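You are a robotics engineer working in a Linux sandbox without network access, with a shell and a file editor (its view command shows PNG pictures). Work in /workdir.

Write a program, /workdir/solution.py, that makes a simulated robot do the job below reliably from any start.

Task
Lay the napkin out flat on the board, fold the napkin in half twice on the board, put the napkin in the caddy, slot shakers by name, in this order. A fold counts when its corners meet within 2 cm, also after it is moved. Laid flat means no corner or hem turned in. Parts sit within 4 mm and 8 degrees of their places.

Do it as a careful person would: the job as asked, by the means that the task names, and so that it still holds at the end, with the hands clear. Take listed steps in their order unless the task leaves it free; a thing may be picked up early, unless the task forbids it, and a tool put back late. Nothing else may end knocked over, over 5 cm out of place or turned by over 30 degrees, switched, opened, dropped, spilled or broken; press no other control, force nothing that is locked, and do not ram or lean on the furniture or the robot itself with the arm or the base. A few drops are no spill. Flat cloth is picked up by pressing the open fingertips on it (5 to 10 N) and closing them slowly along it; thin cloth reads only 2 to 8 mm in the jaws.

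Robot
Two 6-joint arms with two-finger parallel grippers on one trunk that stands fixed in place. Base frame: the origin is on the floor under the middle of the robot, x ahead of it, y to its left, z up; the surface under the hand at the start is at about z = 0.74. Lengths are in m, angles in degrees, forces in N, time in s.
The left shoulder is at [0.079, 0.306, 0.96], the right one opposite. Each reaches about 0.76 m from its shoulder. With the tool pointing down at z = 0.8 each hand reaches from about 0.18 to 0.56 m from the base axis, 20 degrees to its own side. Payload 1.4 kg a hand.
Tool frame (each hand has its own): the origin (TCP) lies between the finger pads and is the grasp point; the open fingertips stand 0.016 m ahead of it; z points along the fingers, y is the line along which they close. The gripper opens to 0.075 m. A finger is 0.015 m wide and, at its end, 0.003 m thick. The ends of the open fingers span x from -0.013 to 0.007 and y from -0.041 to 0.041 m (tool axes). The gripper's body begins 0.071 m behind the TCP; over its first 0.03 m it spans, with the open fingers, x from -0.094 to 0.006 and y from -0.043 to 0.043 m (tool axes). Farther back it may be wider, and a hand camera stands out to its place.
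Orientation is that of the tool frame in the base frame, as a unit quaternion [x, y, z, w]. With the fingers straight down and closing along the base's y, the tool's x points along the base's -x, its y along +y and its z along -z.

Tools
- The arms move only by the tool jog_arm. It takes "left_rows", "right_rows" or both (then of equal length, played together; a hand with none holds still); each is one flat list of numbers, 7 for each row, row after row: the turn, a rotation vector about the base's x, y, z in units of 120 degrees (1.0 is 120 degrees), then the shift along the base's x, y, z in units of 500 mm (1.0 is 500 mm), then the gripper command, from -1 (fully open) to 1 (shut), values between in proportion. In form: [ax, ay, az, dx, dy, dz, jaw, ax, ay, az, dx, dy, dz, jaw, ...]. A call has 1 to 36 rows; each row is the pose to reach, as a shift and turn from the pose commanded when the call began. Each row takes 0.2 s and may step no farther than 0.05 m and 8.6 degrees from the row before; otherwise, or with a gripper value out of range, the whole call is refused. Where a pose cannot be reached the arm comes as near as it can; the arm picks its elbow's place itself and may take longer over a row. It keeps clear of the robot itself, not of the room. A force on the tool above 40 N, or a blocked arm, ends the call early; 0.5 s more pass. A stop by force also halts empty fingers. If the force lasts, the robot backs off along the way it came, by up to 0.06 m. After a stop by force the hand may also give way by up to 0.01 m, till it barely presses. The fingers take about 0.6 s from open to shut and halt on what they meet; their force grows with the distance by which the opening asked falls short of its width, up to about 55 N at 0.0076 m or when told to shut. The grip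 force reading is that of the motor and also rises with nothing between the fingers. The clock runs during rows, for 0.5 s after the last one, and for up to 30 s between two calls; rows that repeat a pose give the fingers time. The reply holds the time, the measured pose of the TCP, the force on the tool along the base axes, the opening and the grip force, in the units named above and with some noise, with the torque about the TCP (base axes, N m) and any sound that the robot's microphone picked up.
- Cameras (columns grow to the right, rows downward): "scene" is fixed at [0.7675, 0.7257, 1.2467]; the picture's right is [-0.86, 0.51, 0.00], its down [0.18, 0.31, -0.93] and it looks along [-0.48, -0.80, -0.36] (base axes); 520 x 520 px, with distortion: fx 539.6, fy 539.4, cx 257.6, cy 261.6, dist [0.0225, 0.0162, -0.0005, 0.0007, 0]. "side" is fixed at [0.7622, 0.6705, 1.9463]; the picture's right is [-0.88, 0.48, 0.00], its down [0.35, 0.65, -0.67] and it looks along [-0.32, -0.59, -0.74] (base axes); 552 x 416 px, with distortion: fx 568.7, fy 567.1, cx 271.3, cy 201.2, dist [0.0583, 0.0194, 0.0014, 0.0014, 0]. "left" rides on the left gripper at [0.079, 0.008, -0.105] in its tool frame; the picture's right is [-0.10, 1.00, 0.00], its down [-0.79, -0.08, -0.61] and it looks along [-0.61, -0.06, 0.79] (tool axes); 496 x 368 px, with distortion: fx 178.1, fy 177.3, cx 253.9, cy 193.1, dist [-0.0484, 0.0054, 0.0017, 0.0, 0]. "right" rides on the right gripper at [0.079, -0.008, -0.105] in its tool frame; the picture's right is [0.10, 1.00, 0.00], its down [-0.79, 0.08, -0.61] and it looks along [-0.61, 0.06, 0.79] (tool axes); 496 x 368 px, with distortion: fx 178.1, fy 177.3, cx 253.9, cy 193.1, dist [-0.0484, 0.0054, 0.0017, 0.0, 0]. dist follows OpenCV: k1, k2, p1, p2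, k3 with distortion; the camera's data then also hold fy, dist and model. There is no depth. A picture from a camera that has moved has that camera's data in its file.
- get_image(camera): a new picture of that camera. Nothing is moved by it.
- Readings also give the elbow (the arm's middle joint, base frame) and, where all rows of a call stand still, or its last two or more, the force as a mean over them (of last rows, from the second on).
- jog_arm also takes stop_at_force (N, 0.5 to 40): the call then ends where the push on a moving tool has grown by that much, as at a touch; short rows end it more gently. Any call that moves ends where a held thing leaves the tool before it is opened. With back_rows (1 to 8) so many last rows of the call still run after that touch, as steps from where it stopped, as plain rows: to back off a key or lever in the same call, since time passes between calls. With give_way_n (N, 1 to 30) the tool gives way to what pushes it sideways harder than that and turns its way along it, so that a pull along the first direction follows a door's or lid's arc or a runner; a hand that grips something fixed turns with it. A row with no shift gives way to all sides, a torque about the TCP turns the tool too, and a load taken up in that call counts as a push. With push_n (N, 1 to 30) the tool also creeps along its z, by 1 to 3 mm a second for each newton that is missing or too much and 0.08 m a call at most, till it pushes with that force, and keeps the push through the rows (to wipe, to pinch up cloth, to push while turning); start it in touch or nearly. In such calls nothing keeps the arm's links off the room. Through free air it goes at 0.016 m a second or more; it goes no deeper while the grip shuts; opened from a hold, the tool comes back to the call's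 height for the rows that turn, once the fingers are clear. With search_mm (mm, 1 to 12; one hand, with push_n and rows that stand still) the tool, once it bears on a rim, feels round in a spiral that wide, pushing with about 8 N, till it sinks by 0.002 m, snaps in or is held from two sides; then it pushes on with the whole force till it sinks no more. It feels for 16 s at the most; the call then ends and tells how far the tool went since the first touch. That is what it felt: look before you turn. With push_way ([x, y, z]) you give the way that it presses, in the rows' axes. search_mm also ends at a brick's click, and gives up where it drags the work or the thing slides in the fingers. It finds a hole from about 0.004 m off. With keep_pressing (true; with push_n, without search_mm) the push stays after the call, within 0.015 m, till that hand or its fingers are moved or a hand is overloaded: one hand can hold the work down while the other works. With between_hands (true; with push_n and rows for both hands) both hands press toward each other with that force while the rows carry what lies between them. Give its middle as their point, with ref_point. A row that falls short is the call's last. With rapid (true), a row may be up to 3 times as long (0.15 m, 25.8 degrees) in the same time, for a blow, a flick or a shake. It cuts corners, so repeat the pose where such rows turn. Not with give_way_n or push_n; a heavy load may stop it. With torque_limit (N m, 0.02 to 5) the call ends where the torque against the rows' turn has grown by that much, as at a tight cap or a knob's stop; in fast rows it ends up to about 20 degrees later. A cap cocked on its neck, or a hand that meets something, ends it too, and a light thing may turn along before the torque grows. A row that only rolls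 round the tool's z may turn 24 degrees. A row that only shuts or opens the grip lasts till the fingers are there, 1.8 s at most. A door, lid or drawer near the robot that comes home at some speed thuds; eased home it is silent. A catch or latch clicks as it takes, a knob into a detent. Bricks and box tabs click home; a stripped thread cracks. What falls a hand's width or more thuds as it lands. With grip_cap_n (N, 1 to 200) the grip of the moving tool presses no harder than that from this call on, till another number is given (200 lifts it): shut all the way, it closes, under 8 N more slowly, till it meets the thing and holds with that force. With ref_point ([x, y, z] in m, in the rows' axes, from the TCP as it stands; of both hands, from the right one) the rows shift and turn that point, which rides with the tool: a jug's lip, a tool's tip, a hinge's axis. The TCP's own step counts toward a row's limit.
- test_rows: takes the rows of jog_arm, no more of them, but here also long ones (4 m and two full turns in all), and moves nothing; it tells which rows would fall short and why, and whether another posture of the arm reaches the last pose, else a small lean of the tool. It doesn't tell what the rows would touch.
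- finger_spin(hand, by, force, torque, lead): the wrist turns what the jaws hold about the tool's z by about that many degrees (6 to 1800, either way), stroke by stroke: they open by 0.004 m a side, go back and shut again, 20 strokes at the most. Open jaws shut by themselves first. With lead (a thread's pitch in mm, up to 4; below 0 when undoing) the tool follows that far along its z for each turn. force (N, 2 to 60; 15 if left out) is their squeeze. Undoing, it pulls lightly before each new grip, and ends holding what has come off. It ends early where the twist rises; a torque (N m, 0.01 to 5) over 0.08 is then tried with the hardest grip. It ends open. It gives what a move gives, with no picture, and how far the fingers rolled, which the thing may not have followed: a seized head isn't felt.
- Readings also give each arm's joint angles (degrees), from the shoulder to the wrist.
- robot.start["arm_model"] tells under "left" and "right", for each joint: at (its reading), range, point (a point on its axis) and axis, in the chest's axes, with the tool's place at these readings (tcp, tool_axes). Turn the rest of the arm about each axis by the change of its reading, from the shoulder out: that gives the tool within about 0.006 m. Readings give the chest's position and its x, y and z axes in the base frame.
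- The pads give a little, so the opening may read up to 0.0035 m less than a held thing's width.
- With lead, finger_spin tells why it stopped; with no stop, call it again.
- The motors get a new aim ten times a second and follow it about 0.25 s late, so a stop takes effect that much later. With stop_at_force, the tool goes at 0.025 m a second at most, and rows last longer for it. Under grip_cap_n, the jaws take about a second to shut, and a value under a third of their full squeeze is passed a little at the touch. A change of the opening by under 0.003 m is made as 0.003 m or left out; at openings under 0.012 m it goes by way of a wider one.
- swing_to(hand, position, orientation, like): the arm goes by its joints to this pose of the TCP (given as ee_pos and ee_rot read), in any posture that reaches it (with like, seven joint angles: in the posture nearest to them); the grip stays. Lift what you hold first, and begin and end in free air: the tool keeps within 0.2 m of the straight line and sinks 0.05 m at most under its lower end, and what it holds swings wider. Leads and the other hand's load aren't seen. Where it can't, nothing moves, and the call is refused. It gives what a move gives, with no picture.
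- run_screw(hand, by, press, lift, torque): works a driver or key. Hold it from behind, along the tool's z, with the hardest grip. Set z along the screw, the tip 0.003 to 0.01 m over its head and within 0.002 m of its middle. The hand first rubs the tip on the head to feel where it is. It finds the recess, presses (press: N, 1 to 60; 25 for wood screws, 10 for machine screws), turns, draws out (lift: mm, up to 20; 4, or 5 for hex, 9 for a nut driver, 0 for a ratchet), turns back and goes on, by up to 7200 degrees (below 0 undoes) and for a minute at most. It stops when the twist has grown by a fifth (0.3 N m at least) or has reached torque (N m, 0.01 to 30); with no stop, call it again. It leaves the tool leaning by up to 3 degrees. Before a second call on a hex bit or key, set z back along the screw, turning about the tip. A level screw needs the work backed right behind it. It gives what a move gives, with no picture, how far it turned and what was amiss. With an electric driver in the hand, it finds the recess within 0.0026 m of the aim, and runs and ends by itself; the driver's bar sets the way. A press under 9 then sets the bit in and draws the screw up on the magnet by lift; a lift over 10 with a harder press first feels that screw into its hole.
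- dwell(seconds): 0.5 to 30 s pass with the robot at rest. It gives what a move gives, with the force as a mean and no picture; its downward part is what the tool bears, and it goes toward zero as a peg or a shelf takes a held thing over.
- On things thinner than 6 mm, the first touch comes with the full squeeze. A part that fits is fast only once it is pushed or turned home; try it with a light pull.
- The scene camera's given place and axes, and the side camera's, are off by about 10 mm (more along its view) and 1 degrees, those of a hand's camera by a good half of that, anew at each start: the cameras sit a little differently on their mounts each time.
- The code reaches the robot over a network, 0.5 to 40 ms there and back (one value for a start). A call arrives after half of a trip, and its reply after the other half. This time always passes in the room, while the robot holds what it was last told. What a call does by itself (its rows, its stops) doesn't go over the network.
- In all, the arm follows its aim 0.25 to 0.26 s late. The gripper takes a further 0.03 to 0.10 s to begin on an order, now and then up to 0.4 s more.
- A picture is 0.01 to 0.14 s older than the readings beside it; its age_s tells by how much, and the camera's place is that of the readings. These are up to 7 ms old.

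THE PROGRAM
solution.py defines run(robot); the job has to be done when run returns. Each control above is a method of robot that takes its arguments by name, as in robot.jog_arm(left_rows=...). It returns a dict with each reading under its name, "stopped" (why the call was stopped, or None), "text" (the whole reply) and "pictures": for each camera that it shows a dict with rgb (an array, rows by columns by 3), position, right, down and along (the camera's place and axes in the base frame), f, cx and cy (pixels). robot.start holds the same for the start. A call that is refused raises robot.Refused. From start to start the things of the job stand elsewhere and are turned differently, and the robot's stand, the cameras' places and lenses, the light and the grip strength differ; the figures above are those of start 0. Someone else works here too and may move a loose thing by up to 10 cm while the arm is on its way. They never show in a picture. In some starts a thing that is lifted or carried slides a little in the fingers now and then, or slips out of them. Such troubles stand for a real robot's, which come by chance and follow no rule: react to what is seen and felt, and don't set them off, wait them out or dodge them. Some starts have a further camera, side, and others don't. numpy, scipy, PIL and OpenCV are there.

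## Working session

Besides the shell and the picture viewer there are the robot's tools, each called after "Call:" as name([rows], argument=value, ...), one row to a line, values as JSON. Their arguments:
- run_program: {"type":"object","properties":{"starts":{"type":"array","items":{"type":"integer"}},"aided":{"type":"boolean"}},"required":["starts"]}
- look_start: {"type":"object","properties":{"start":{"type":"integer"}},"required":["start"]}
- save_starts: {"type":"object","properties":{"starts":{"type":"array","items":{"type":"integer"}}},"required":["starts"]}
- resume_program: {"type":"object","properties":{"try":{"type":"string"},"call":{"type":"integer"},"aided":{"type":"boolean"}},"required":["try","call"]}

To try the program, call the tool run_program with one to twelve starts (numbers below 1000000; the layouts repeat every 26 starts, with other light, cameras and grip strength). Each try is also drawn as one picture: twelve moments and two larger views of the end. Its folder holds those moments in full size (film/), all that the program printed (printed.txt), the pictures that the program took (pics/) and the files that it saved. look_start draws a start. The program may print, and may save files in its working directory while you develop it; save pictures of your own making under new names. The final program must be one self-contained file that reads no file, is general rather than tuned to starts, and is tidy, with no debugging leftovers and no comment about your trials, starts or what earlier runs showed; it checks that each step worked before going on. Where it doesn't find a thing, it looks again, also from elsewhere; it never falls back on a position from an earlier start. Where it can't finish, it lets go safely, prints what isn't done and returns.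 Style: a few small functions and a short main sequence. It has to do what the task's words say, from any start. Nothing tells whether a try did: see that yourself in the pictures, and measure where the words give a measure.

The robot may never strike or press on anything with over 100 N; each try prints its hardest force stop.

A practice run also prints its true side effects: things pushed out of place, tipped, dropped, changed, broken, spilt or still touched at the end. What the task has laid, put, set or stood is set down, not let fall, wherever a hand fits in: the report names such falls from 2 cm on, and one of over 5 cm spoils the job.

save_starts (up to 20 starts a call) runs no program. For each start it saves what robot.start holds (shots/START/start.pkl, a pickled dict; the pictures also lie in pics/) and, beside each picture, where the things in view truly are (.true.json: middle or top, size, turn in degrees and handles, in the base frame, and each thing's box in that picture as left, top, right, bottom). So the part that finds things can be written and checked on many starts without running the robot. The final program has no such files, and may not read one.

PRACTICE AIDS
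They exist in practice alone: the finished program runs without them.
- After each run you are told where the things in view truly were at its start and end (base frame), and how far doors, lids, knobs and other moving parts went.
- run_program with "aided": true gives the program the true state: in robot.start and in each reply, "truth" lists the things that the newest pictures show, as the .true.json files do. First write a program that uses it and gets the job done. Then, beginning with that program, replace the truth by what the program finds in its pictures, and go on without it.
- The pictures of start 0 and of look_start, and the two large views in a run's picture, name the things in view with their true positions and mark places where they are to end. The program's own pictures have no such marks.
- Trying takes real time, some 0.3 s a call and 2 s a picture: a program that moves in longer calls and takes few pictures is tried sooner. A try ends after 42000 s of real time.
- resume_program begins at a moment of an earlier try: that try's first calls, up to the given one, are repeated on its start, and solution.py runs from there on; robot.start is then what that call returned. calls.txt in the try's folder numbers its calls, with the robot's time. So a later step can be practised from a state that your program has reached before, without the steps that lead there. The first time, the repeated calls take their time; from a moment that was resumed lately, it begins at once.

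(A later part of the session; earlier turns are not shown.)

```bash
cd /workdir; cat parts/60_cloth.py parts/62_folds.py
```

```text
# ---------------------------------------------------------------- handling the napkin

SOFT_CORNERS = np.array([0, 0.012, 0, 0.01])       # the weave lets two opposite corners tuck under more easily


def pressing(newtons):
    return {"push_n": newtons, "push_way": [0, 0, -1]}


class Pinch:
    """Two places for the open fingertips; `share` is how much of the way between them the first finger goes."""

    def __init__(self, first, second, facing, share=0.5):
        self.first, self.tilt = first, 0
        self.middle, self.across = (first + second) / 2, unit((second - first) * [1, 1, 0])
        self.bite, self.slope = np.linalg.norm(second - first), np.arcsin(unit(second - first)[2])
        self.heading = facing + wrap(heading_of(self.across) + 90 - facing, 180)
        self.drift = (share - 0.5) * self.across

    def pose(self, rig, hand):
        """The most upright pose for this pinch that the arm reaches."""
        slide = 0.00025 * direction(self.heading)           # how far pressed fingers slide for each degree of tilt
        poses = [leaned(tool_pose(self.middle - more * slide, self.heading, self.tilt + more), self.slope * np.cross(self.across, UP))
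                 for more in range(0, 48 - self.tilt, 3)]
        return next((T for T in poses if rig.reaches(hand, T) and rig.reaches(hand, shifted(T, 0.04 * UP))),
                    rig.eased(hand, poses[0]))

    def rows(self, openings):
        """Rows in which the jaws go through these openings while the fingers keep to their shares."""
        return [(np.r_[self.drift * (openings[0] - opening), 0, 0, 0], opening) for opening in openings[1:]]


def hem_pinch(hem, outward, depth, facing, slope=0.004):
    """One finger holds the cloth down; the other, on the bare board, pushes all layers of the hem up to it."""
    return Pinch(hem - depth * outward + slope * UP, hem + 0.012 * outward, facing, share=0)


def pleat(corner, inward, facing, inset, bite):
    """Both fingers, on the bare board beside a corner, push its two hems together."""
    middle, across = corner + inset * inward, np.cross(inward, UP)
    return Pinch(middle - bite / 2 * across, middle + bite / 2 * across, facing)


def level(rig, hands, rows=10):
    """Presses the open fingertips down and rocks each hand toward its finger that bears nothing yet."""
    rig.grip({hand: rig.openings[hand] for hand in hands}, rows=rows, **pressing(9))
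    axes = {hand: rig.read_pose(hand)[:3, 0] for hand in hands}
    gains, before = np.ones(len(axes)), 0
    for _ in range(7):
        torques = np.array([axis @ rig.reading[hand + "_torque"] for hand, axis in axes.items()])
        rocked(rig, axes)
        if np.abs(torques).max() < 0.05:
            break
        gains, before = np.where(torques * before < 0, 0.6, 1) * gains, torques
        rocks = gains * np.clip(0.11 * torques, -0.022, 0.022)
        rig.jog({hand: [(np.r_[0, 0, 0, rock * axes[hand]], rig.openings[hand])] * 2 for hand, rock in zip(axes, rocks)}, **pressing(9))


def pick_up(rig, pinches, height=0.024):
    """Presses the fingertips on the cloth and closes them; returns whether every hand holds some."""
    board = board_top(rig)
    poses = {hand: pinch.pose(rig, hand) for hand, pinch in pinches.items()}
    rig.openings.update({hand: pinch.bite for hand, pinch in pinches.items()})
    if rig.travel({hand: shifted(T, 0.05 * UP) for hand, T in poses.items()}):
        return False
    views = [rig.look(hand) for hand in pinches]
    above = {hand: shifted(board_top(rig) @ np.linalg.inv(board) @ T, 0.013 * UP) for hand, T in poses.items()}
    if rig.go(above, 0.1):
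        return False
    rig.settle(above)
    level(rig, pinches)
    steps = np.r_[np.linspace(1, 0, int(max(pinch.bite for pinch in pinches.values()) / 0.0042) + 1), 0, 0, 0]
    if rig.jog({hand: pinch.rows(pinch.bite * steps) for hand, pinch in pinches.items()}, **pressing(7)):
        rig.grip(dict.fromkeys(pinches, 0.0), rows=3)
    rig.jog({hand: [(np.r_[0.01 * k * UP, 0, 0, 0], 0.0) for k in (1, 2)] for hand in pinches})
    rig.rise(pinches, BOARD_Z + height, 0.05)
    rig.busy |= set(pinches)
    return holds_cloth(rig, pinches)


def holds_cloth(rig, hands):
    return all(0.0006 < rig.gap(hand) < 0.01 for hand in hands)


def let_go(rig, pinches, height=CLEAR_Z):
    """Brings what the hands still hold down to the board, opens the jaws the way they closed and lifts them away."""
    high = [hand for hand in pinches if holds_cloth(rig, [hand]) and rig.tip(hand)[2] > BOARD_Z + 0.045]
    if high:
        rig.go({hand: shifted(rig.tool(hand), onto_board(rig, rig.tip(hand), 0.03) + 0.012 * UP - rig.tip(hand)) for hand in high}, 0.1)
    shut = {hand: pinch for hand, pinch in pinches.items() if rig.openings[hand] == 0}
    if shut:
        rig.jog({hand: pinch.rows(np.r_[0, np.linspace(0.013, pinch.bite, 5), pinch.bite]) for hand, pinch in shut.items()})
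    rig.rise(pinches, height, 0.1)
    rig.busy -= set(pinches)


def onto_board(rig, point, margin):
    """The nearest point of the board's top that keeps this margin to its edges."""
    board, play = board_top(rig), BOARD_SIZE[:2] / 2 - margin
    return apply(board, [*np.clip(apply(np.linalg.inv(board), at_height(point, BOARD_Z))[:2], -play, play), 0])


def all_on_board(rig, points, margin):
    return all(np.linalg.norm(onto_board(rig, point, margin) - point) < 1e-4 for point in points)


def place_on_board(rig, size, wished):
    """The frame of the place nearest to `wished` where a cloth of this size lies well on the board."""
    return pose(onto_board(rig, wished, np.divide(size, 2) + 0.016), board_top(rig)[:3, :3])


def stroke(rig, *points):
    """Presses the shut fingertips on the cloth at the first point and slides it through the others."""
    hand = min(HANDS, key=lambda hand: max(rig.distance(hand, point) for point in points))
    far = max(points, key=lambda point: rig.distance(hand, point))
    heading = 0 if rig.distance(hand, far) < 0.58 else rig.bearing(hand, far) - 90 * side_of(hand)
    above = {hand: shifted(rig.eased(hand, tool_pose(far + 0.015 * UP, heading)), points[0] - far)}
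    rig.openings[hand] = 0.0
    if not rig.travel(above):
        rig.settle(above, 0.002)
        rig.grip({hand: 0.0}, rows=8, **pressing(5))
        for share, ahead in ((1, points[1:]), (0.7, points[-1:])):
            path = [shifted(rig.tool(hand), share * (point - rig.tip(hand)) * [1, 1, 0]) for point in ahead]
            if rig.go({hand: path}, 0.06, **pressing(3)):
                break
    rig.rise([hand], BOARD_Z + 0.03, 0.08)


def draw_corners_out(rig, napkin):
    """Draws each corner that needs it to its place on the board, the farthest first; returns the napkin as it then lies."""
    waiting = np.ones(4)
    for _ in range(4):
        place = place_on_board(rig, NAPKIN_SIDE + 0.01, (0.42, 0))
        local = apply(np.linalg.inv(place), napkin.corners) * CORNER_SIGNS
        missing = waiting * np.linalg.norm(np.maximum(NAPKIN_SIDE / 2 - local[:, :2], 0), axis=1)
        k = missing.argmax()
        if missing[k] < 0.009:
            break
        start = onto_board(rig, napkin.corners[k] + 0.016 * napkin.inward(k), 0.008)
        stroke(rig, start, apply(place, CORNER_SIGNS[k] * (NAPKIN_SIDE / 2 - 0.01)))
        napkin, waiting[k] = see_napkin(rig), 0
    return napkin


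def unroll_corner(rig, napkin, k):
    """Slides the cloth inward from beside a corner, so that what is tucked under there rolls out."""
    hems = [unit(napkin.corners[(k + step) % 4] - napkin.corners[k]) for step in (1, -1)]
    way = unit((napkin.shortfalls()[[k, k - 1]] + 0.015) @ hems)
    start = napkin.corners[k] + 0.035 * (hems[0] + hems[1]) + 0.02 * way
    stroke(rig, start, start + 0.09 * way)


def shake_out_corner(rig, napkin, k):
    """Lifts the cloth beside a corner till what is tucked under there hangs free, and trails it down again."""
    way = unit(napkin.middle - napkin.corners[k])
    spot = napkin.corners[k] + 0.06 * way
    hand = rig.nearer(spot)
    facing = rig.bearing(hand, spot)
    pinches = {hand: Pinch(spot - 0.0225 * direction(facing + 90), spot + 0.0225 * direction(facing + 90), facing)}
    if pick_up(rig, pinches):
        rig.go({hand: [shifted(rig.tool(hand), inward * way + up * UP) for inward, up in ((0, 0.08), (0.02, 0.07), (0.075, -0.005))]}, 0.1)
    let_go(rig, pinches)


def lay_flat(rig):
    """Spreads the napkin by its corners till it lies flat; returns it as it lies."""
    napkin, unrolled = see_napkin(rig), np.zeros(4)
    for attempt in range(10):
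        napkin = draw_corners_out(rig, napkin)
        if napkin.is_flat() and all_on_board(rig, napkin.corners, 0.006):
            return napkin
        if napkin.area > 0.8 or attempt > 1:
            k = np.argmax(napkin.flaws() + SOFT_CORNERS - 0.015 * (unrolled // 2))
            (shake_out_corner if unrolled[k] % 2 else unroll_corner)(rig, napkin, k)
            napkin, unrolled[k] = see_napkin(rig), unrolled[k] + 1
    raise Unfinished("the napkin does not lie flat")


# ---------------------------------------------------------------- folding

HEM_X = 0.255                                      # a hem nearer to the robot than this is hard to pinch
# The way of the held hem, ahead and up from where it is to end: the cloth hangs free, then its lower half is laid down.
HANGING = np.array([-0.09, 0, 0.335])
LANDING = np.array([[-0.065, 0, 0.3], [0.005, 0, 0.255], [0.07, 0, 0.195], [0.145, 0, 0.125]])
TURNED_BACK = np.array([0.1, 0, 0.1])
LOWERING = np.array([[[0.07, 0, 0.082], [0.038, 0, 0.058]], [[0.015, 0, 0.03], [0, 0, 0.012]]])
# Where the fingertips end beside the hem's middle, by the side of the second fold, which shifts the layers of its end.
HEM_AIMS = {-1: {"left": [0.009, -0.004, 0], "right": [-0.005, -0.004, 0]},
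            1: {"left": [0.003, 0.004, 0], "right": [0, 0.004, 0]}}
STRIP, SQUARE = (NAPKIN_SIDE / 2, NAPKIN_SIDE), (NAPKIN_SIDE / 2, NAPKIN_SIDE / 2)
TRAIL = 0.137                                      # a sliding cloth swings round a point this far behind the fingertips
FLIP_HEIGHT = 0.115
FLIP_SPAN = 0.138                                  # between the fingertips that hold an end of the doubled napkin
FLIP_AIM = (0.0135, -0.02)                         # where the near fingertips end, from the corner below them
FLIP_REACH = 0.66                                  # how far from its base a leaning hand can still hold a corner


def push_away(rig, napkin):
    """Slides the flat napkin till both hands have room at its near hem, clear of the shakers; returns it as it lies."""
    for _ in range(3):
        short = HEM_X - napkin.corners[1:3, 0].min()
        if short < 0.01:
            break
        step = np.array([short + 0.01, board_top(rig)[1, 3] + 0.142 - napkin.corners[1, 1], 0])
        start = onto_board(rig, napkin.side_middle(3) - 0.07 * AHEAD, short + 0.03)
        stroke(rig, start, start + step)
        napkin = see_napkin(rig)
    return napkin


def hem_frame(left, right):
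    """The frame at the middle of a near hem, from its corners."""
    return pose((left + right) / 2, yawed(heading_of(left - right) - 90))


def grips_at(rig, frame, tips):
    """The hands as they are turned now, in the axes of this frame, with their fingertips at these points of it."""
    turns = {hand: frame[:3, :3].T @ rig.tool(hand)[:3, :3] for hand in tips}
    return {hand: pose(tips[hand] - R @ TIP, R) for hand, R in turns.items()}


def paths_through(stations):
    """The hands' paths through stations, each a frame and the two hands' poses in it."""
    return {hand: [frame @ grips[hand] for frame, grips in stations] for hand in HANDS}


def move_hem(rig, stations, speed, taut=None):
    if rig.go(paths_through(stations), speed, taut) or not holds_cloth(rig, HANDS):
        raise Unfinished("the napkin was lost while it was being folded")


def lower_half(rig, hands):
    """That part of the held napkin which lies on the board."""
    below = napkin_on_board(rig, [rig.look(hand) for hand in hands])
    if below is None:
        raise Unfinished("the lower half of the napkin is not to be seen")
    return below


def lower_hem(rig):
    below = lower_half(rig, HANDS)
    return hem_frame(below.farthest(direction(135)), below.farthest(direction(-135)))


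def drape(rig, grips):
    """Lets the held napkin hang and lays its lower half well on the board; returns the frame of that half's hem."""
    middle = board_top(rig)[:3, 3]
    wished = at_height([max(middle[0] - 0.129, 0.345), middle[1] - 0.01], BOARD_Z)
    place, way_up = wished.copy(), []
    for _ in range(3):
        move_hem(rig, [(pose(place + step), grips) for step in (*way_up, HANGING, *LANDING, TURNED_BACK)], 0.1, LEFT)
        hem = lower_hem(rig)
        astray = hem[1, 3] - wished[1]
        log("astray", round(astray * 1000))
        if abs(astray) < 0.028:
            break
        place[1], way_up = place[1] - astray, [np.array([0.08, 0, 0.17]), np.array([0.01, 0, 0.26])]
    return hem


def eased_grips(rig, grips, side):
    """The grips moved to their last places and toward each other till the hem between them is just slack."""
    wished = np.linalg.norm(apply(grips["left"], TIP) - apply(grips["right"], TIP))
    closer = max(wished - np.linalg.norm(rig.tip("left") - rig.tip("right")), 0) + 0.003
    log("slack1", round(closer * 1000))
    return {hand: shifted(T, HEM_AIMS[side][hand] - side_of(hand) * closer / 2 * LEFT) for hand, T in grips.items()}


def first_fold(rig, napkin, side, depth, least_gap):
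    """Lifts the flat napkin by its near corners and lays it down doubled; returns whether it stayed in the hands."""
    left, right = napkin.corners[1:3]
    hem = hem_frame(left, right)
    # The weave gives differently at the two corners: the left is pushed in along its diagonal, the right pleated.
    pinches = {"left": hem_pinch(left, hem[:3, :3] @ direction(135), depth, 45, 0),
               "right": pleat(right, hem[:3, :3] @ direction(45), 45, 0.012, 0.045)}
    try:
        if not pick_up(rig, pinches) or min(map(rig.gap, HANDS)) < least_gap:
            return False
        grips = grips_at(rig, hem, {"left": [0.66 * depth, 0.161 - 0.7 * depth, 0], "right": [0.0045, -0.148, 0]})
        move_hem(rig, [(hem @ pose([0.04, 0, 0.17]), grips)], 0.1)
        hem = drape(rig, grips)
        grips = eased_grips(rig, grips, side)
        move_hem(rig, [(hem @ pose(step), grips) for step in LOWERING[0]], 0.06, LEFT)
        hem = lower_hem(rig)
        move_hem(rig, [(hem @ pose(step), grips) for step in LOWERING[1]], 0.06)
        rig.settle({hand: hem @ pose(LOWERING[1, 1]) @ T for hand, T in grips.items()}, 0.002, tries=1); probe("placed")
    except Unfinished as trouble:
        log("TROUBLE", trouble); probe("lost")
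        return False
    finally:
        let_go(rig, pinches)
    return True


def fold_once(rig, side):
    """Lays the napkin flat and folds it in half, open toward the robot; returns it as it lies."""
    for attempt, depth in enumerate((0.027, 0.028, 0.029, 0.031, 0.027, 0.034)):
        if first_fold(rig, push_away(rig, lay_flat(rig)), side, depth, 0.00135 if attempt < 2 else 0):
            TAG[0] = "strip"
            strip = see_napkin(rig, STRIP); result(rig, "strip")
            if strip.misfit(*STRIP) < 2:
                return strip
    raise Unfinished("the napkin is not folded in half")


class Flip:
    """Turning one end of the doubled napkin over onto the other like a page; `side` is 1 to the left, -1 to the right."""

    def __init__(self, rig, strip, side):
        self.rig, self.side, self.pinches = rig, side, {}
        self.near, self.far = HANDS[::self.side]
        self.corners = strip.corners[[1, 0] if self.side < 0 else [2, 3]]
        self.yaw = hem_frame(strip.corners[:2].mean(0), strip.corners[2:].mean(0))[:3, :3]

    def step(self, ahead, along, up):
        return np.array([ahead, self.side * along, up])

    def near_grip(self, turned, lean, toward=25):
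        """The near hand about its fingertips; it turns so that the held corner ends up pointing outward."""
        upright = tool_pose(np.zeros(3), self.side * (90 * turned - 45))
        return leaned(upright, np.radians(lean) * np.cross(direction(-self.side * toward), UP))

    def move(self, steps, far_tip, speed, taut=None):
        """Takes the held end through steps of (frame, share of the near hand's turn, of the far one's)."""
        for lean in (32, 39, 46):
            stations = [(frame, {self.near: self.near_grip(near_turned, lean),
                                 self.far: tool_pose(far_tip, self.side * (45 - 75 * far_turned))})
                        for frame, near_turned, far_turned in steps]
            if self.rig.have_room(paths_through(stations), taut):
                break
            log("no room at", lean)
        move_hem(self.rig, stations, speed, taut)

    def take_open_corner(self, depth):
        """Pinches the open corner and lifts it a little; returns whether both layers came along."""
        rig, hand, outward = self.rig, self.near, self.yaw @ unit(self.step(-1, -1, 0))
        self.pinches[hand] = hem_pinch(self.corners[0], outward, depth, -45 * self.side, 0.002)
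        if not pick_up(rig, self.pinches, 0.012):
            return False
        low, spot = rig.tool(hand), at_height(rig.tip(hand), BOARD_Z); probe("heldA")
        raised = {hand: shifted(low, spot + 0.05 * UP - 0.03 * outward - rig.tip(hand))}
        rig.go(raised, 0.08); TAG[0] = "peek"
        rig.settle(raised, 0.01, tries=2)
        seen = napkin_on_board(rig, [rig.look(hand)])
        both = seen is not None and (seen.farthest(outward) - spot) @ outward < -0.006; both = peeked(rig, hand, seen, spot, outward, both)
        rig.go({hand: pose(spot + 0.012 * UP, self.yaw) @ self.near_grip(0, 32) if both else low}, 0.1)
        return both and holds_cloth(rig, [hand])

    def take_closed_corner(self):
        """Takes the other corner of that end; returns whether it is held."""
        rig, hand, outward = self.rig, self.far, self.yaw @ unit(self.step(1, -1, 0))
        for depth in (0.027, 0.031, 0.035):
            rig.travel({hand: shifted(hem_pinch(self.corners[1], outward, depth, 45 * self.side).pose(rig, hand), 0.07 * UP)})
            seen = napkin_on_board(rig, [rig.look(hand)])
            if seen and np.linalg.norm(seen.farthest(outward) - self.corners[1]) < 0.045:
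                self.corners[1] = seen.farthest(outward)
            pinch = {hand: hem_pinch(self.corners[1], outward, depth, 45 * self.side, 0.002)}
            if pick_up(rig, pinch, 0.012):
                self.pinches.update(pinch)
                return True
            let_go(rig, pinch)
        return False

    def pull(self, start):
        """How far the cloth has to be drawn back for the far hand to reach the end of the flip."""
        def fits(pull):
            fold = apply(start, pull + self.step(-0.055, 0.07, 0))
            return not pull.any() or fold[0] > 0.255 and all_on_board(self.rig, [fold], 0.005)

        def overreach(pull):
            end = apply(start, pull + self.step(FLIP_SPAN, 0.215, 0))
            return max(self.rig.distance(self.far, end) - FLIP_REACH, 0) + 0.1 * np.linalg.norm(pull)

        pulls = (self.step(-x, -y, 0) for x in np.arange(0, 0.061, 0.01) for y in np.arange(0, 0.121, 0.01))
        return min(filter(fits, pulls), key=overreach)

    def lift(self):
        """Lifts the held end, with the hem between the hands taut, till it has just tipped toward the other end."""
        start = pose(at_height(self.rig.tip(self.near), BOARD_Z), self.yaw)
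        lead, pull = self.side * apply(np.linalg.inv(start), self.rig.tip(self.far))[1], self.pull(start); log("span", mm(apply(np.linalg.inv(start), self.rig.tip(self.far))), "pull", mm(pull))
        steps = [(0.035 * UP, 0, 0), (0.075 * UP, 0.45, 0), (pull + FLIP_HEIGHT * UP, 1, 0), (pull + self.step(0, 0.06, FLIP_HEIGHT), 1, 0.3)]
        self.move([(start @ pose(step), *turned) for step, *turned in steps],
                  self.step(FLIP_SPAN, np.clip(lead - 0.012, -0.03, 0), 0.005), 0.1)

    def lower_end(self):
        """The frame at the open corner of the end that lies on the board."""
        below = lower_half(self.rig, [self.near])
        corner, closed = (below.farthest(self.yaw @ self.step(x, 1, 0)) for x in (-1, 1))
        hem = below.outline[np.abs(np.linalg.norm(below.outline - corner, axis=1) - 0.06) < 0.04]
        hem = hem[np.abs((hem - corner) @ unit(closed - corner)) < 0.02]
        yaws = [heading_of(closed - corner)] + ([heading_of(fit_line(hem)) + 90] if len(hem) > 30 else []); log("end yaws", np.round(wrap(np.array(yaws), 180)))
        return pose(corner, yawed(np.clip(np.mean(wrap(np.array(yaws), 180)), -20, 20)))

    def aim(self, end, short, height):
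        """The frame of the near fingertips, this short of their place over the lower end and this high."""
        return end @ pose(self.step(FLIP_AIM[0], FLIP_AIM[1] - short, height))

    def seen_again(self, end):
        """The frame of the lower end, moved to where its corner is now."""
        corner = lower_half(self.rig, [self.near]).farthest(end[:3, :3] @ self.step(-1, 1, 0)); log("lower", mm(end[:3, 3] - board_top(self.rig)[:3, 3]), mm(corner - end[:3, 3]))
        return pose(corner, end[:3, :3]) if np.linalg.norm(corner - end[:3, 3]) < 0.04 else end

    def lay_over(self):
        """Carries the held end over to the other one; returns the frame of that."""
        end, far_tip = self.lower_end(), FLIP_SPAN * AHEAD
        steps = ((0.1, FLIP_HEIGHT, 0.7), (0.07, 0.097, 1), (0.04, 0.065, 1))
        self.move([(self.aim(end, short, height), 1, turned) for short, height, turned in steps], far_tip, 0.1, end[:3, 0]); probe("mid")
        end = self.seen_again(end)
        self.move([(self.aim(end, *step), 1, 1) for step in ((0.015, 0.04), (0, 0.022))], far_tip, 0.07, end[:3, 0]); probe("low")
        return end

    def free_closed_corner(self):
        """The far hand brushes its corner out and leaves."""
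        rig, hand = self.rig, self.far
        rig.grip({hand: 0.03}, rows=4)
        height = BOARD_Z + 0.015 * (1 + abs(rig.tool(hand)[2, 1]))
        rig.go({hand: shifted(rig.tool(hand), self.step(0.01, 0.02, height - rig.tip(hand)[2]))}, 0.08)
        for ahead in (0, 0.03):
            if not rig.go({hand: [shifted(rig.tool(hand), self.step(*step)) for step in ((ahead, 0, 0.045), (ahead + 0.02, -0.13, 0.11))]}):
                break

    def set_open_corner(self, end):
        """The near hand lays its corner on the one below, opens leaning and draws back along its fingers."""
        rig, hand = self.rig, self.near; probe("freeE")
        down = rig.eased(hand, self.aim(self.seen_again(end), 0, 0.018) @ self.near_grip(1, 45, 45))
        rig.go({hand: down}, 0.05)
        rig.settle({hand: down}, tries=2); probe("downA"); snap2("downA", hand); relook(rig, hand)
        rig.grip({hand: 0.03}, rows=4); probe("opened")
        rig.go({hand: shifted(down, -0.05 * down[:3, 2])}, 0.08)


def second_fold(rig, strip, side, depth):
    """Folds the doubled napkin over; returns whether it stayed in the hands."""
    flip = Flip(rig, strip, side)
    if not all_on_board(rig, flip.corners, 0.015):
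        step = max((onto_board(rig, corner, 0.032) - corner for corner in flip.corners), key=np.linalg.norm)
        start = strip.middle + unit(step) * [0.045, 0.09, 0]
        stroke(rig, start, start + step); log("slid", mm(step))
        return False
    try:
        if not flip.take_open_corner(depth) or not flip.take_closed_corner():
            return False
        probe("heldE")
        flip.lift(); probe("top2"); snap2("top2", flip.near)
        end = flip.lay_over()
        flip.free_closed_corner()
        flip.set_open_corner(end)
    except Unfinished as trouble:
        log("TROUBLE", trouble); probe("lost")
        return False
    finally:
        let_go(rig, flip.pinches)
    return True


def fold_again(rig, strip, side):
    """Folds the doubled napkin in half once more; returns it as it lies."""
    for depth in (0.03, 0.033, 0.03, 0.036, 0.033, 0.04):
        shape = SQUARE if second_fold(rig, strip, side, depth) else STRIP; TAG[0] = "square" if shape == SQUARE else "again"
        strip = see_napkin(rig, shape); result(rig, TAG[0])
        if strip.misfit(*SQUARE) < 1.5:
            return strip
        if strip.misfit(*STRIP) > 2:
            break
    raise Unfinished("the napkin is not folded twice")


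# ---------------------------------------------------------------- putting the napkin away

def in_compartment(rig, points, margin):
    local = apply(np.linalg.inv(compartment(rig)), points)
    return (np.abs(local[..., :2]) < COMPARTMENT_SIZE / 2 - margin).all()


def swing_round(rig, napkin, closed):
    """Slides the folded napkin by its closed corner, first away from the caddy's rim, then round toward the caddy."""
    start = napkin.farthest(direction(closed)) - 0.028 * direction(closed)
    pivot = start - TRAIL * direction(closed)
    end = pivot - TRAIL * LEFT
    if closed > 20:
        pivot = pivot + (onto_board(rig, end, 0.012) - end)[1] * (LEFT + 0.5 * AHEAD)
    headings = np.linspace(closed + 10, -85, 8)
    stroke(rig, start, *(onto_board(rig, pivot + TRAIL * direction(heading), 0.012) for heading in headings))


def turn_to_caddy(rig, napkin, closed):
    """Turns the folded napkin till its closed corner points toward the caddy; returns it and that corner's heading."""
    for _ in range(3):
        if closed < -28:
            break
        swing_round(rig, napkin, closed); TAG[0] = "swivelled"
        napkin = see_napkin(rig); result(rig, "swivelled")
        closed = -65 + wrap(napkin.yaw + 45 + 65, 90); log("closed", round(closed), "truly", closed_truly(rig))
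    return napkin, closed


def draw_into_caddy(rig, napkin, closed):
    """Takes the folded napkin by its closed corner and draws it low over the rim into the caddy."""
    inside, outward = compartment(rig), direction(closed)
    corner = napkin.farthest(outward)
    hand = min(HANDS, key=lambda hand: max(rig.distance(hand, corner), rig.distance(hand, inside[:3, 3])))
    pinches = {hand: hem_pinch(corner, outward, 0.04, 0, 0.002)}
    try:
        if pick_up(rig, pinches, 0.022):
            probe("heldC")
            tip = rig.tip(hand)
            way = direction(heading_of(inside[:3, 3] - tip))
            end, R = inside[:3, 3] + 0.083 * way, yawed(wrap(heading_of(way) - closed)) @ rig.tool(hand)[:3, :3]
            path = [at_height(tip + share * (end - tip), z) for share, z in ((0.15, 0.795), (0.8, 0.795), (1, 0.762))]
            rig.go({hand: [pose(point - R @ TIP, R) for point in path]}, 0.07); probe("carried")
            rig.grip({hand: 0.026}, rows=4)
    finally:
        let_go(rig, pinches)


def put_in_caddy(rig, napkin, side):
    napkin, closed = turn_to_caddy(rig, napkin, napkin.yaw - 45 * side)
    for _ in range(4):
        if in_compartment(rig, napkin.middle, 0.03):
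            stroke(rig, at_height(napkin.middle, BOARD_Z), at_height(compartment(rig)[:3, 3], BOARD_Z))
        else:
            draw_into_caddy(rig, napkin, closed)
        napkin = see_napkin_at_caddy(rig); result(rig, "caddy")
        if in_compartment(rig, napkin.outline, -0.012):
            return
        closed += wrap(napkin.yaw + 45 - closed, 90)
    raise Unfinished("the napkin is not in the caddy")
```

```bash
cd /workdir; cat parts/40_rig.py parts/50_napkin_sight.py parts/90_main.py
```

```text
# ---------------------------------------------------------------- moving and looking

MOST_ROWS = 36


def twist_between(A, B):
    return np.r_[B[:3, 3] - A[:3, 3], rotvec_of(B[:3, :3] @ A[:3, :3].T)]


def rows_of(steps):
    """Each hand's steps of (shift and turn, opening) in the units of the robot's rows."""
    return {hand + "_rows": [float(value) for twist, opening in hand_steps for value in
                             (*np.degrees(twist[3:]) / 120, *twist[:3] / 0.5, 1 - 2 * min(opening / FULL_OPENING, 1))]
            for hand, hand_steps in steps.items()}


def other(hand):
    return HANDS[hand == "left"]


def side_of(hand):
    return 1 if hand == "left" else -1


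class Rig:
    """The robot, commanded and read in true poses."""

    def __init__(self, robot):
        self.robot, self.reading = robot, robot.start
        self.world = World(robot.start)
        self.openings = {hand: robot.start[hand + "_finger_gap"] for hand in HANDS}
        self.loads = {}                             # points round what a hand holds, in its tool axes
        self.aims = {}                              # the pose, as read, that each hand was last sent to
        self.busy = set()                           # hands that hold cloth
        self.handled = None                         # the name of the shaker that was gripped last
        self.whites = {name: white_of(View(picture)) for name, picture in robot.start["pictures"].items()}

    def joints(self, hand):
        return np.radians(self.reading[hand + "_joint angles"])[Arm.JOINTS]

    def read_pose(self, hand):
        return pose(self.reading[hand + "_ee_pos"], Rotation.from_quat(self.reading[hand + "_ee_rot"]).as_matrix())

    def tool(self, hand):
        return self.world.correction(hand, self.joints(hand)) @ self.read_pose(hand)

    def tip(self, hand):
        return apply(self.tool(hand), TIP)

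    def gap(self, hand):
        return self.reading[hand + "_finger_gap"]

    def bearing(self, hand, point):
        return heading_of(np.subtract(point[:2], self.world.arms[hand].base[:2]))

    def distance(self, hand, point):
        return np.linalg.norm(np.subtract(point[:2], self.world.arms[hand].base[:2]))

    def as_read(self, hand, target):
        """The reading that belongs to a true pose."""
        return np.linalg.inv(self.world.correction(hand, self.world.arms[hand].solve(target)[0])) @ target

    def reaches(self, hand, target):
        return self.world.arms[hand].solve(self.as_read(hand, target), 0.06)[1] < 0.001

    def eased(self, hand, target):
        """The pose, leaned about the fingertips by as little as brings it within reach and clear of the arm's base."""
        tip = apply(target, TIP)
        outward = direction(self.bearing(hand, tip))
        axis, crowding = np.cross(outward, UP), min((0.21 - self.distance(hand, tip)) / 0.05, 1)
        if crowding > 0 and tip[2] < 0.92:
            return leaned(target, -axis * max(np.radians(24) * crowding + np.arcsin(target[:3, 2] @ outward), 0))
        poses = (leaned(target, axis * lean) for lean in np.radians(np.arange(0, 85, 3)))
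        return next((T for T in poses if self.reaches(hand, T)), target)

    def allows(self, hand, target):
        """Whether the hand can take this pose without leaning."""
        return self.reaches(hand, target) and np.allclose(self.eased(hand, target), target)

    def jog(self, steps, **options):
        """Plays rows of (shift and turn, opening) for each hand; returns why they ended early, if they did."""
        self.openings.update({hand: hand_steps[-1][1] for hand, hand_steps in steps.items()})
        self.reading = self.robot.jog_arm(**rows_of(steps), **options)
        return self.reading["stopped"]

    def outset(self, hand, taut):
        """The pose from which a move is reckoned: it makes up for what the last one fell short by, but not along taut cloth."""
        T = self.read_pose(hand)
        return T if taut is None else shifted(T, taut * (taut @ (self.aims[hand] - T)[:3, 3]))

    def route(self, paths, speed, taut):
        """Each hand's poses, as read, at the outset and after each row of the way through its path."""
        paths = {hand: [self.outset(hand, taut)] +
                 [self.as_read(hand, self.eased(hand, T)) for T in np.reshape(path, (-1, 4, 4))] for hand, path in paths.items()}
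        poses = {hand: path[:1] for hand, path in paths.items()}
        for k in range(1, len(next(iter(paths.values())))):
            legs = {hand: path[k - 1:k + 1] for hand, path in paths.items()}
            count = max(max(np.linalg.norm(twist_between(A, B)[:3]) / (0.2 * speed),
                            np.linalg.norm(twist_between(A, B)[3:]) / 0.135) for A, B in legs.values())
            for hand, (A, B) in legs.items():
                poses[hand] += [nudged(A, share * twist_between(A, B)) for share in np.linspace(0, 1, int(count) + 2)[1:]]
        return poses

    def steps_along(self, route):
        return {hand: [(twist_between(poses[0], T), self.openings[hand]) for T in poses[1:]] for hand, poses in route.items()}

    def go(self, paths, speed=0.2, taut=None, **options):
        """Moves the hands together through their poses; returns why the move was stopped, if it was."""
        route = self.route(paths, speed, taut)
        for first in range(0, len(next(iter(route.values()))) - 1, MOST_ROWS):
            part = {hand: poses[first:first + MOST_ROWS + 1] for hand, poses in route.items()}
            self.aims.update({hand: poses[-1] for hand, poses in part.items()})
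            if self.jog(self.steps_along(part), **options):
                return self.reading["stopped"]
            if "out of reach" in self.reading["text"] and any(
                    np.linalg.norm((self.read_pose(hand) - poses[-1])[:3, 3]) > 0.02 for hand, poses in part.items()):
                return "out of reach"
        return None

    def have_room(self, paths, taut=None):
        """Whether the arms can follow these paths without meeting the robot or each other."""
        route = self.route(paths, 0.2, taut)
        kept = np.unique(np.linspace(0, len(next(iter(route.values()))) - 1, MOST_ROWS + 1).round().astype(int))
        route = {hand: [poses[k] for k in kept] for hand, poses in route.items()}
        return "would meet" not in self.robot.test_rows(**rows_of(self.steps_along(route)))["text"]

    def settle(self, targets, tolerance=0.0015, tries=3):
        """Takes out what the joints' friction leaves of a move."""
        for _ in range(tries):
            off = {hand: T for hand, T in targets.items() if np.linalg.norm((self.tool(hand) - T)[:3, 3]) > tolerance}
            if not off or self.go(off):
                break

    def grip(self, openings, rows=1, wait=0, **options):
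        """Changes the openings evenly over so many rows, with the hands at rest."""
        steps = {hand: [(np.zeros(6), value) for value in
                        np.r_[[self.openings[hand]] * wait, np.linspace(self.openings[hand], opening, rows + 1)[1:]]]
                 for hand, opening in openings.items()}
        return self.jog(steps, **options)

    def rise(self, hands, height, speed=0.15):
        """Lifts the fingertips of these hands straight up to this height; returns why that was stopped, if it was."""
        for slack in (0.005, 0.011, 0.011):
            low = {hand: height - self.tip(hand)[2] for hand in hands if self.tip(hand)[2] < height - slack}
            stopped = low and self.go({hand: shifted(self.tool(hand), step * UP) for hand, step in low.items()}, speed)
            if stopped or not low:
                break
        return stopped

    def rest_pose(self, hand):
        heading = 45 * side_of(hand)
        return tool_pose(at_height(self.world.arms[hand].base + 0.3 * direction(heading), 0.97), heading)

    def ways(self, targets, height=CLEAR_Z):
        """Paths to these poses above all that stands on the table; a free hand without one makes way."""
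        paths = {}
        for hand in HANDS:
            if hand not in self.busy:
                T = targets.get(hand, self.rest_pose(hand))
                above = self.eased(hand, shifted(T, max(height - apply(T, TIP)[2], 0) * UP))
                paths[hand] = [self.halfway(hand, above), above, T]
        return paths

    def travel(self, targets, height=CLEAR_Z):
        self.rise([hand for hand in HANDS if hand not in self.busy], height)
        return self.go(self.ways(targets, height))

    def halfway(self, hand, target):
        """The pose halfway to the target, with the wrist turned the way that its joints allow."""
        arm = self.world.arms[hand]
        R = arm.chain((self.joints(hand) + arm.solve(target)[0]) / 2)[0][:3, :3]
        return pose((self.tip(hand) + apply(target, TIP)) / 2 - R @ TIP, R)

    def nearer(self, point):
        return min(HANDS, key=lambda hand: self.distance(hand, point))

    def view_of(self, name, picture):
        view = View(picture)
        view.rgb /= self.whites[name]
        return view

    def picture(self, hand, margin):
        """A picture from a hand's camera, posed as far as the arm's errors are known."""
        view = self.view_of(hand, self.robot.get_image(camera=hand)["pictures"][hand])
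        view.given_pose, view.tool_in_camera = view.pose, np.linalg.inv(view.pose) @ self.read_pose(hand)
        view.pose = view.pose @ self.world.mount(hand)
        view.hide_gripper(self.read_pose(hand), self.gap(hand), margin)
        if hand in self.loads:
            view.hide(apply(self.read_pose(hand), self.loads[hand]), 8)
        view.pose = self.world.correction(hand, self.joints(hand)) @ view.pose
        return view

    def look(self, hand, rough=False):
        """A picture from a hand's camera, with its true pose."""
        view = self.picture(hand, 10 if rough else 3)
        view.edge_counts = self.world.register(hand, view, self.joints(hand), rough)
        view.tool = view.pose @ np.linalg.inv(self.world.mount(hand)) @ view.tool_in_camera
        return view

    def viewing_pose(self, hand, point, height, heading):
        """A pose from which the hand's camera sees the point well clear of the fingers."""
        for tilt in range(0, 50, 5):
            for z in (height, height - 0.03):
                T = tool_pose(at_height(point, z), heading, tilt, held=np.zeros(3))
                ray, camera = T[:3, :3] @ unit([-0.25, 0, 0.97]), apply(T, CAMERA_PLACE)
                T = shifted(T, point - camera - ray * (point[2] - camera[2]) / ray[2])
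                T = shifted(T, max(PLATFORM_EDGE[0] + 0.02 - apply(T, CAMERA_PLACE)[0], 0) * AHEAD)
                if self.reaches(hand, T):
                    return T
        return T

    def look_at(self, hand, point, height, heading, rough=False):
        self.travel({hand: self.viewing_pose(hand, point, height, heading)})
        return self.look(hand, rough)


def board_top(rig):
    return shifted(rig.world.frame("board"), BOARD_SIZE[2] * UP)


def compartment(rig):
    return rig.world.frame("caddy") @ pose(COMPARTMENT_MIDDLE)


def place_roughly(rig, views):
    """Finds the board under the napkin and the caddy beside it; returns whether both were found."""
    napkin = find_checks(views)
    board = None if napkin is None else find_rectangle(views, is_board, BOARD_SIZE, napkin, 0.15)
    caddy = None if board is None else find_rectangle(views, is_caddy, CADDY_SIZE, board, 0.55)
    if caddy is not None:
        rig.world.reset("board", board)
        rig.world.reset("caddy", caddy)
    return caddy is not None


def survey(rig):
    """Finds board and caddy, and calibrates both arms on them."""
    views = [rig.view_of(name, picture) for name, picture in rig.robot.start["pictures"].items()]
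    for aim in ((0.42, 0.2), (0.42, -0.2), (0.42, 0.45), (0.42, -0.5), None):
        if place_roughly(rig, views):
            break
        if aim is None:
            raise Unfinished("board and caddy are not to be seen")
        hand = rig.nearer(aim)
        rig.travel({hand: rig.viewing_pose(hand, at_height(aim, BOARD_Z), 1.0, 0)})
        views.append(rig.picture(hand, 10))
    first = rig.nearer(board_top(rig)[:3, 3])
    for hand in (first, other(first)):
        middle = board_top(rig)[:3, 3]
        bearing = rig.bearing(hand, middle)
        rig.travel({hand: rig.viewing_pose(hand, middle, 1.0, 0.7 * bearing)})
        if hand == first:
            place_roughly(rig, [rig.picture(hand, 10)] + views[:1])
        seen = [rig.look(hand, rough=True), rig.look_at(hand, middle, 0.93, bearing / 2 - 35, rough=True)]
        rig.world.register_fingers(hand, seen[0], np.max([view.rgb.max(2) for view in seen], axis=0))
        rig.look_at(hand, middle, 0.95, bearing / 2 + 35)


# ---------------------------------------------------------------- seeing the napkin

def disc(radius):
    return cv2.getStructuringElement(cv2.MORPH_ELLIPSE, (2 * radius + 1,) * 2)


def reshape_mask(mask, operation, radius):
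    return cv2.morphologyEx(mask.astype(np.uint8), operation, disc(radius)) > 0


def fit_line(points):
    """The direction of the line through these points and a point on it, as four numbers."""
    return cv2.fitLine(points[:, :2].astype(np.float32), cv2.DIST_L2, 0, 0.01, 0.01).ravel()


def cloth_on_board(rgb, on_board):
    """The share of cloth at each cell of a picture, by how much of the wood's yellow is missing."""
    red, yellow = tones(rgb)[1:]
    checks = reshape_mask(is_check(rgb) | on_board & (red > 0.2 + 1.5 * np.abs(yellow)), cv2.MORPH_OPEN, 2)
    near = reshape_mask(checks, cv2.MORPH_DILATE, 28)
    yellow = (rgb[..., 1] - rgb[..., 2]) / (rgb[..., 0] + 4)
    if not checks.any() or not (on_board & ~near).any():
        return np.zeros(checks.shape)
    wood, cloth = np.median(yellow[on_board & ~near]), np.median(yellow[checks])
    share = np.clip((wood - yellow) / (wood - cloth), 0, 1)
    return np.where(on_board, share * near, reshape_mask(checks, cv2.MORPH_CLOSE, 14))


class Napkin:
    """The outline of the napkin, in steps of a millimetre, and its four corners, anticlockwise from the far left."""

    def __init__(self, mask, grid, z):
        contours = cv2.findContours(mask.astype(np.uint8), cv2.RETR_EXTERNAL, cv2.CHAIN_APPROX_NONE)[0]
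        contour = max(contours, key=cv2.contourArea)
        self.area = cv2.contourArea(contour) * grid.step ** 2 / NAPKIN_SIDE ** 2
        points = ndimage.gaussian_filter1d(grid.place(contour[:, 0, ::-1]), 2, axis=0, mode="wrap")
        run = np.r_[0, np.cumsum(np.linalg.norm(np.diff(points, axis=0), axis=1))]
        marks = np.arange(0, run[-1], 0.001)
        self.outline = np.c_[np.interp(marks, run, points[:, 0]), np.interp(marks, run, points[:, 1]), np.full(len(marks), z)]
        self.middle = at_height(grid.place(np.argwhere(mask).mean(0)), z)
        self.yaw = wrap(-cv2.minAreaRect(contour)[2], 90)
        self.axis = heading_of(np.linalg.eigh(np.cov(np.argwhere(mask).T))[1][:, 1])
        self.marks = [np.argmax(self.outline @ direction(self.yaw + angle)) for angle in (45, 135, -135, -45)]
        self.corners = self.outline[self.marks]

    def farthest(self, way):
        return self.outline[np.argmax(self.outline @ way)]

    def stretch(self, start, stop):
        return self.outline[np.arange(start, stop) % len(self.outline)]

    def inward(self, k):
        """The way from a corner into the cloth."""
        return unit(self.stretch(self.marks[k] - 50, self.marks[k] + 50).mean(0) - self.corners[k])

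    def side_middle(self, k):
        middle = (self.corners[k] + self.corners[(k + 1) % 4]) / 2
        return self.outline[np.linalg.norm(self.outline - middle, axis=1).argmin()]

    def sides(self):
        """The lengths of the left, near, right and far side."""
        return np.linalg.norm(np.roll(self.corners, -1, 0) - self.corners, axis=1)

    def bluntness(self, k):
        """By how much a corner falls short of the point where its two hems would meet."""
        lines = [fit_line(self.stretch(self.marks[k] + a, self.marks[k] + b)) for a, b in ((-70, -25), (25, 70))]
        steps = np.linalg.lstsq(np.c_[lines[0][:2], -lines[1][:2]], lines[1][2:] - lines[0][2:], rcond=None)[0]
        return (self.corners[k, :2] - lines[0][2:] - steps[0] * lines[0][:2]) @ self.inward(k)[:2]

    def shortfalls(self):
        return np.maximum(NAPKIN_SIDE - self.sides(), 0)

    def flaws(self):
        """How much cloth seems to be missing at each corner."""
        return self.shortfalls() + np.roll(self.shortfalls(), 1) + [2 * abs(self.bluntness(k)) for k in range(4)]

    def misfit(self, length, width):
        """How unlike a rectangle of this length along x and this width the outline is; under 1 is a good likeness."""
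        return max(np.abs(self.sides() - np.tile([length, width], 2)).max() / 0.04,
                   abs(self.area - length * width / NAPKIN_SIDE ** 2) / 0.06)

    def is_flat(self):
        return self.area > 0.93 and self.shortfalls().max() < 0.016 and max(map(self.bluntness, range(4))) < 0.01


def napkin_on_board(rig, views):
    board = board_top(rig)
    grid = Grid(board[:3, 3], BOARD_SIZE + 0.2, 0.001)
    on_board = (np.abs((grid.xy - board[:2, 3]) @ board[:2, :2]) < BOARD_SIZE[:2] / 2 - 0.005).all(-1)
    total, weights = np.zeros(grid.shape), np.full(grid.shape, 1e-9)
    for view in views:
        rgb, seen = grid.picture(view, BOARD_Z + 0.002)
        weight = seen / (((grid.xy - view.place[:2]) ** 2).sum(-1) + (view.place[2] - BOARD_Z) ** 2) ** 2
        total += weight * cloth_on_board(rgb * seen[..., None], on_board & seen)
        weights += weight
    mask = reshape_mask(total / weights > 0.55, cv2.MORPH_OPEN, 3)
    return Napkin(mask, grid, BOARD_Z) if mask.sum() > 8000 else None


def see_napkin(rig, shape=None):
    """Looks at the near and the far half of the board, with the other hand too if that shows no napkin of this shape."""
    rig.world.loosen()
    board, seen = board_top(rig), []
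    hand = rig.nearer(board[:3, 3])
    for hand in (hand, other(hand)):
        rig.openings[hand] = 0.0
        napkin = napkin_on_board(rig, [rig.look_at(hand, apply(board, x * AHEAD), 0.96, 0) for x in (-0.085, 0.09)])
        if napkin and (shape is None or napkin.misfit(*shape) < 1):
            return napkin
        seen += [napkin] if napkin else []
    if not seen:
        raise Unfinished("the napkin is not to be seen on the board")
    return min(seen, key=lambda napkin: napkin.misfit(*shape))


def see_napkin_at_caddy(rig):
    """Finds the folded napkin by its red squares, in the caddy or on the way there."""
    rig.world.loosen()
    middle = compartment(rig)[:3, 3]
    grid, checks = Grid(middle + 0.2 * LEFT, (0.5, 0.8), 0.001), False
    hand = rig.nearer(middle)
    rig.openings[hand] = 0.0
    for y in (0, 0.25):
        rgb, seen = grid.picture(rig.look_at(hand, middle + y * LEFT, 0.97, 0), BOARD_Z)
        local = apply(np.linalg.inv(compartment(rig)), np.dstack([grid.xy, np.zeros(grid.shape)]))
        labels = (local[..., 0] > COMPARTMENT_SIZE[0] / 2 - 0.005) & (np.abs(local[..., 1]) < CADDY_SIZE[1] / 2)
        checks = checks | reshape_mask(is_check(rgb) & seen & ~labels, cv2.MORPH_OPEN, 3)
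        mask = reshape_mask(checks, cv2.MORPH_CLOSE, 16)
        if mask.sum() > 14000:
            return Napkin(mask, grid, BOARD_Z)
    raise Unfinished("the folded napkin is not to be seen")


# ---------------------------------------------------------------- the job

def clear_hands(rig):
    """Opens the hands and takes them away from everything."""
    rig.grip(dict.fromkeys(HANDS, 0.045), rows=3)
    rig.busy.clear()
    rig.travel({})


def run(robot):
    rig = Rig(robot)
    steps = ["lay the napkin flat and fold it", "fold it again", "put it in the caddy", "slot the shakers"]
    try:
        survey(rig)
        side = 1 if board_top(rig)[1, 3] > 0.055 else -1
        strip = fold_once(rig, side)
        steps.pop(0)
        napkin = fold_again(rig, strip, side)
        steps.pop(0)
        put_in_caddy(rig, napkin, side)
        steps.pop(0)
        slot_shakers(rig)
    except (Unfinished, robot.Refused) as trouble:
        print(f"Stopped because {trouble}. Not done: {'; '.join(steps)}.")
    clear_hands(rig)
```

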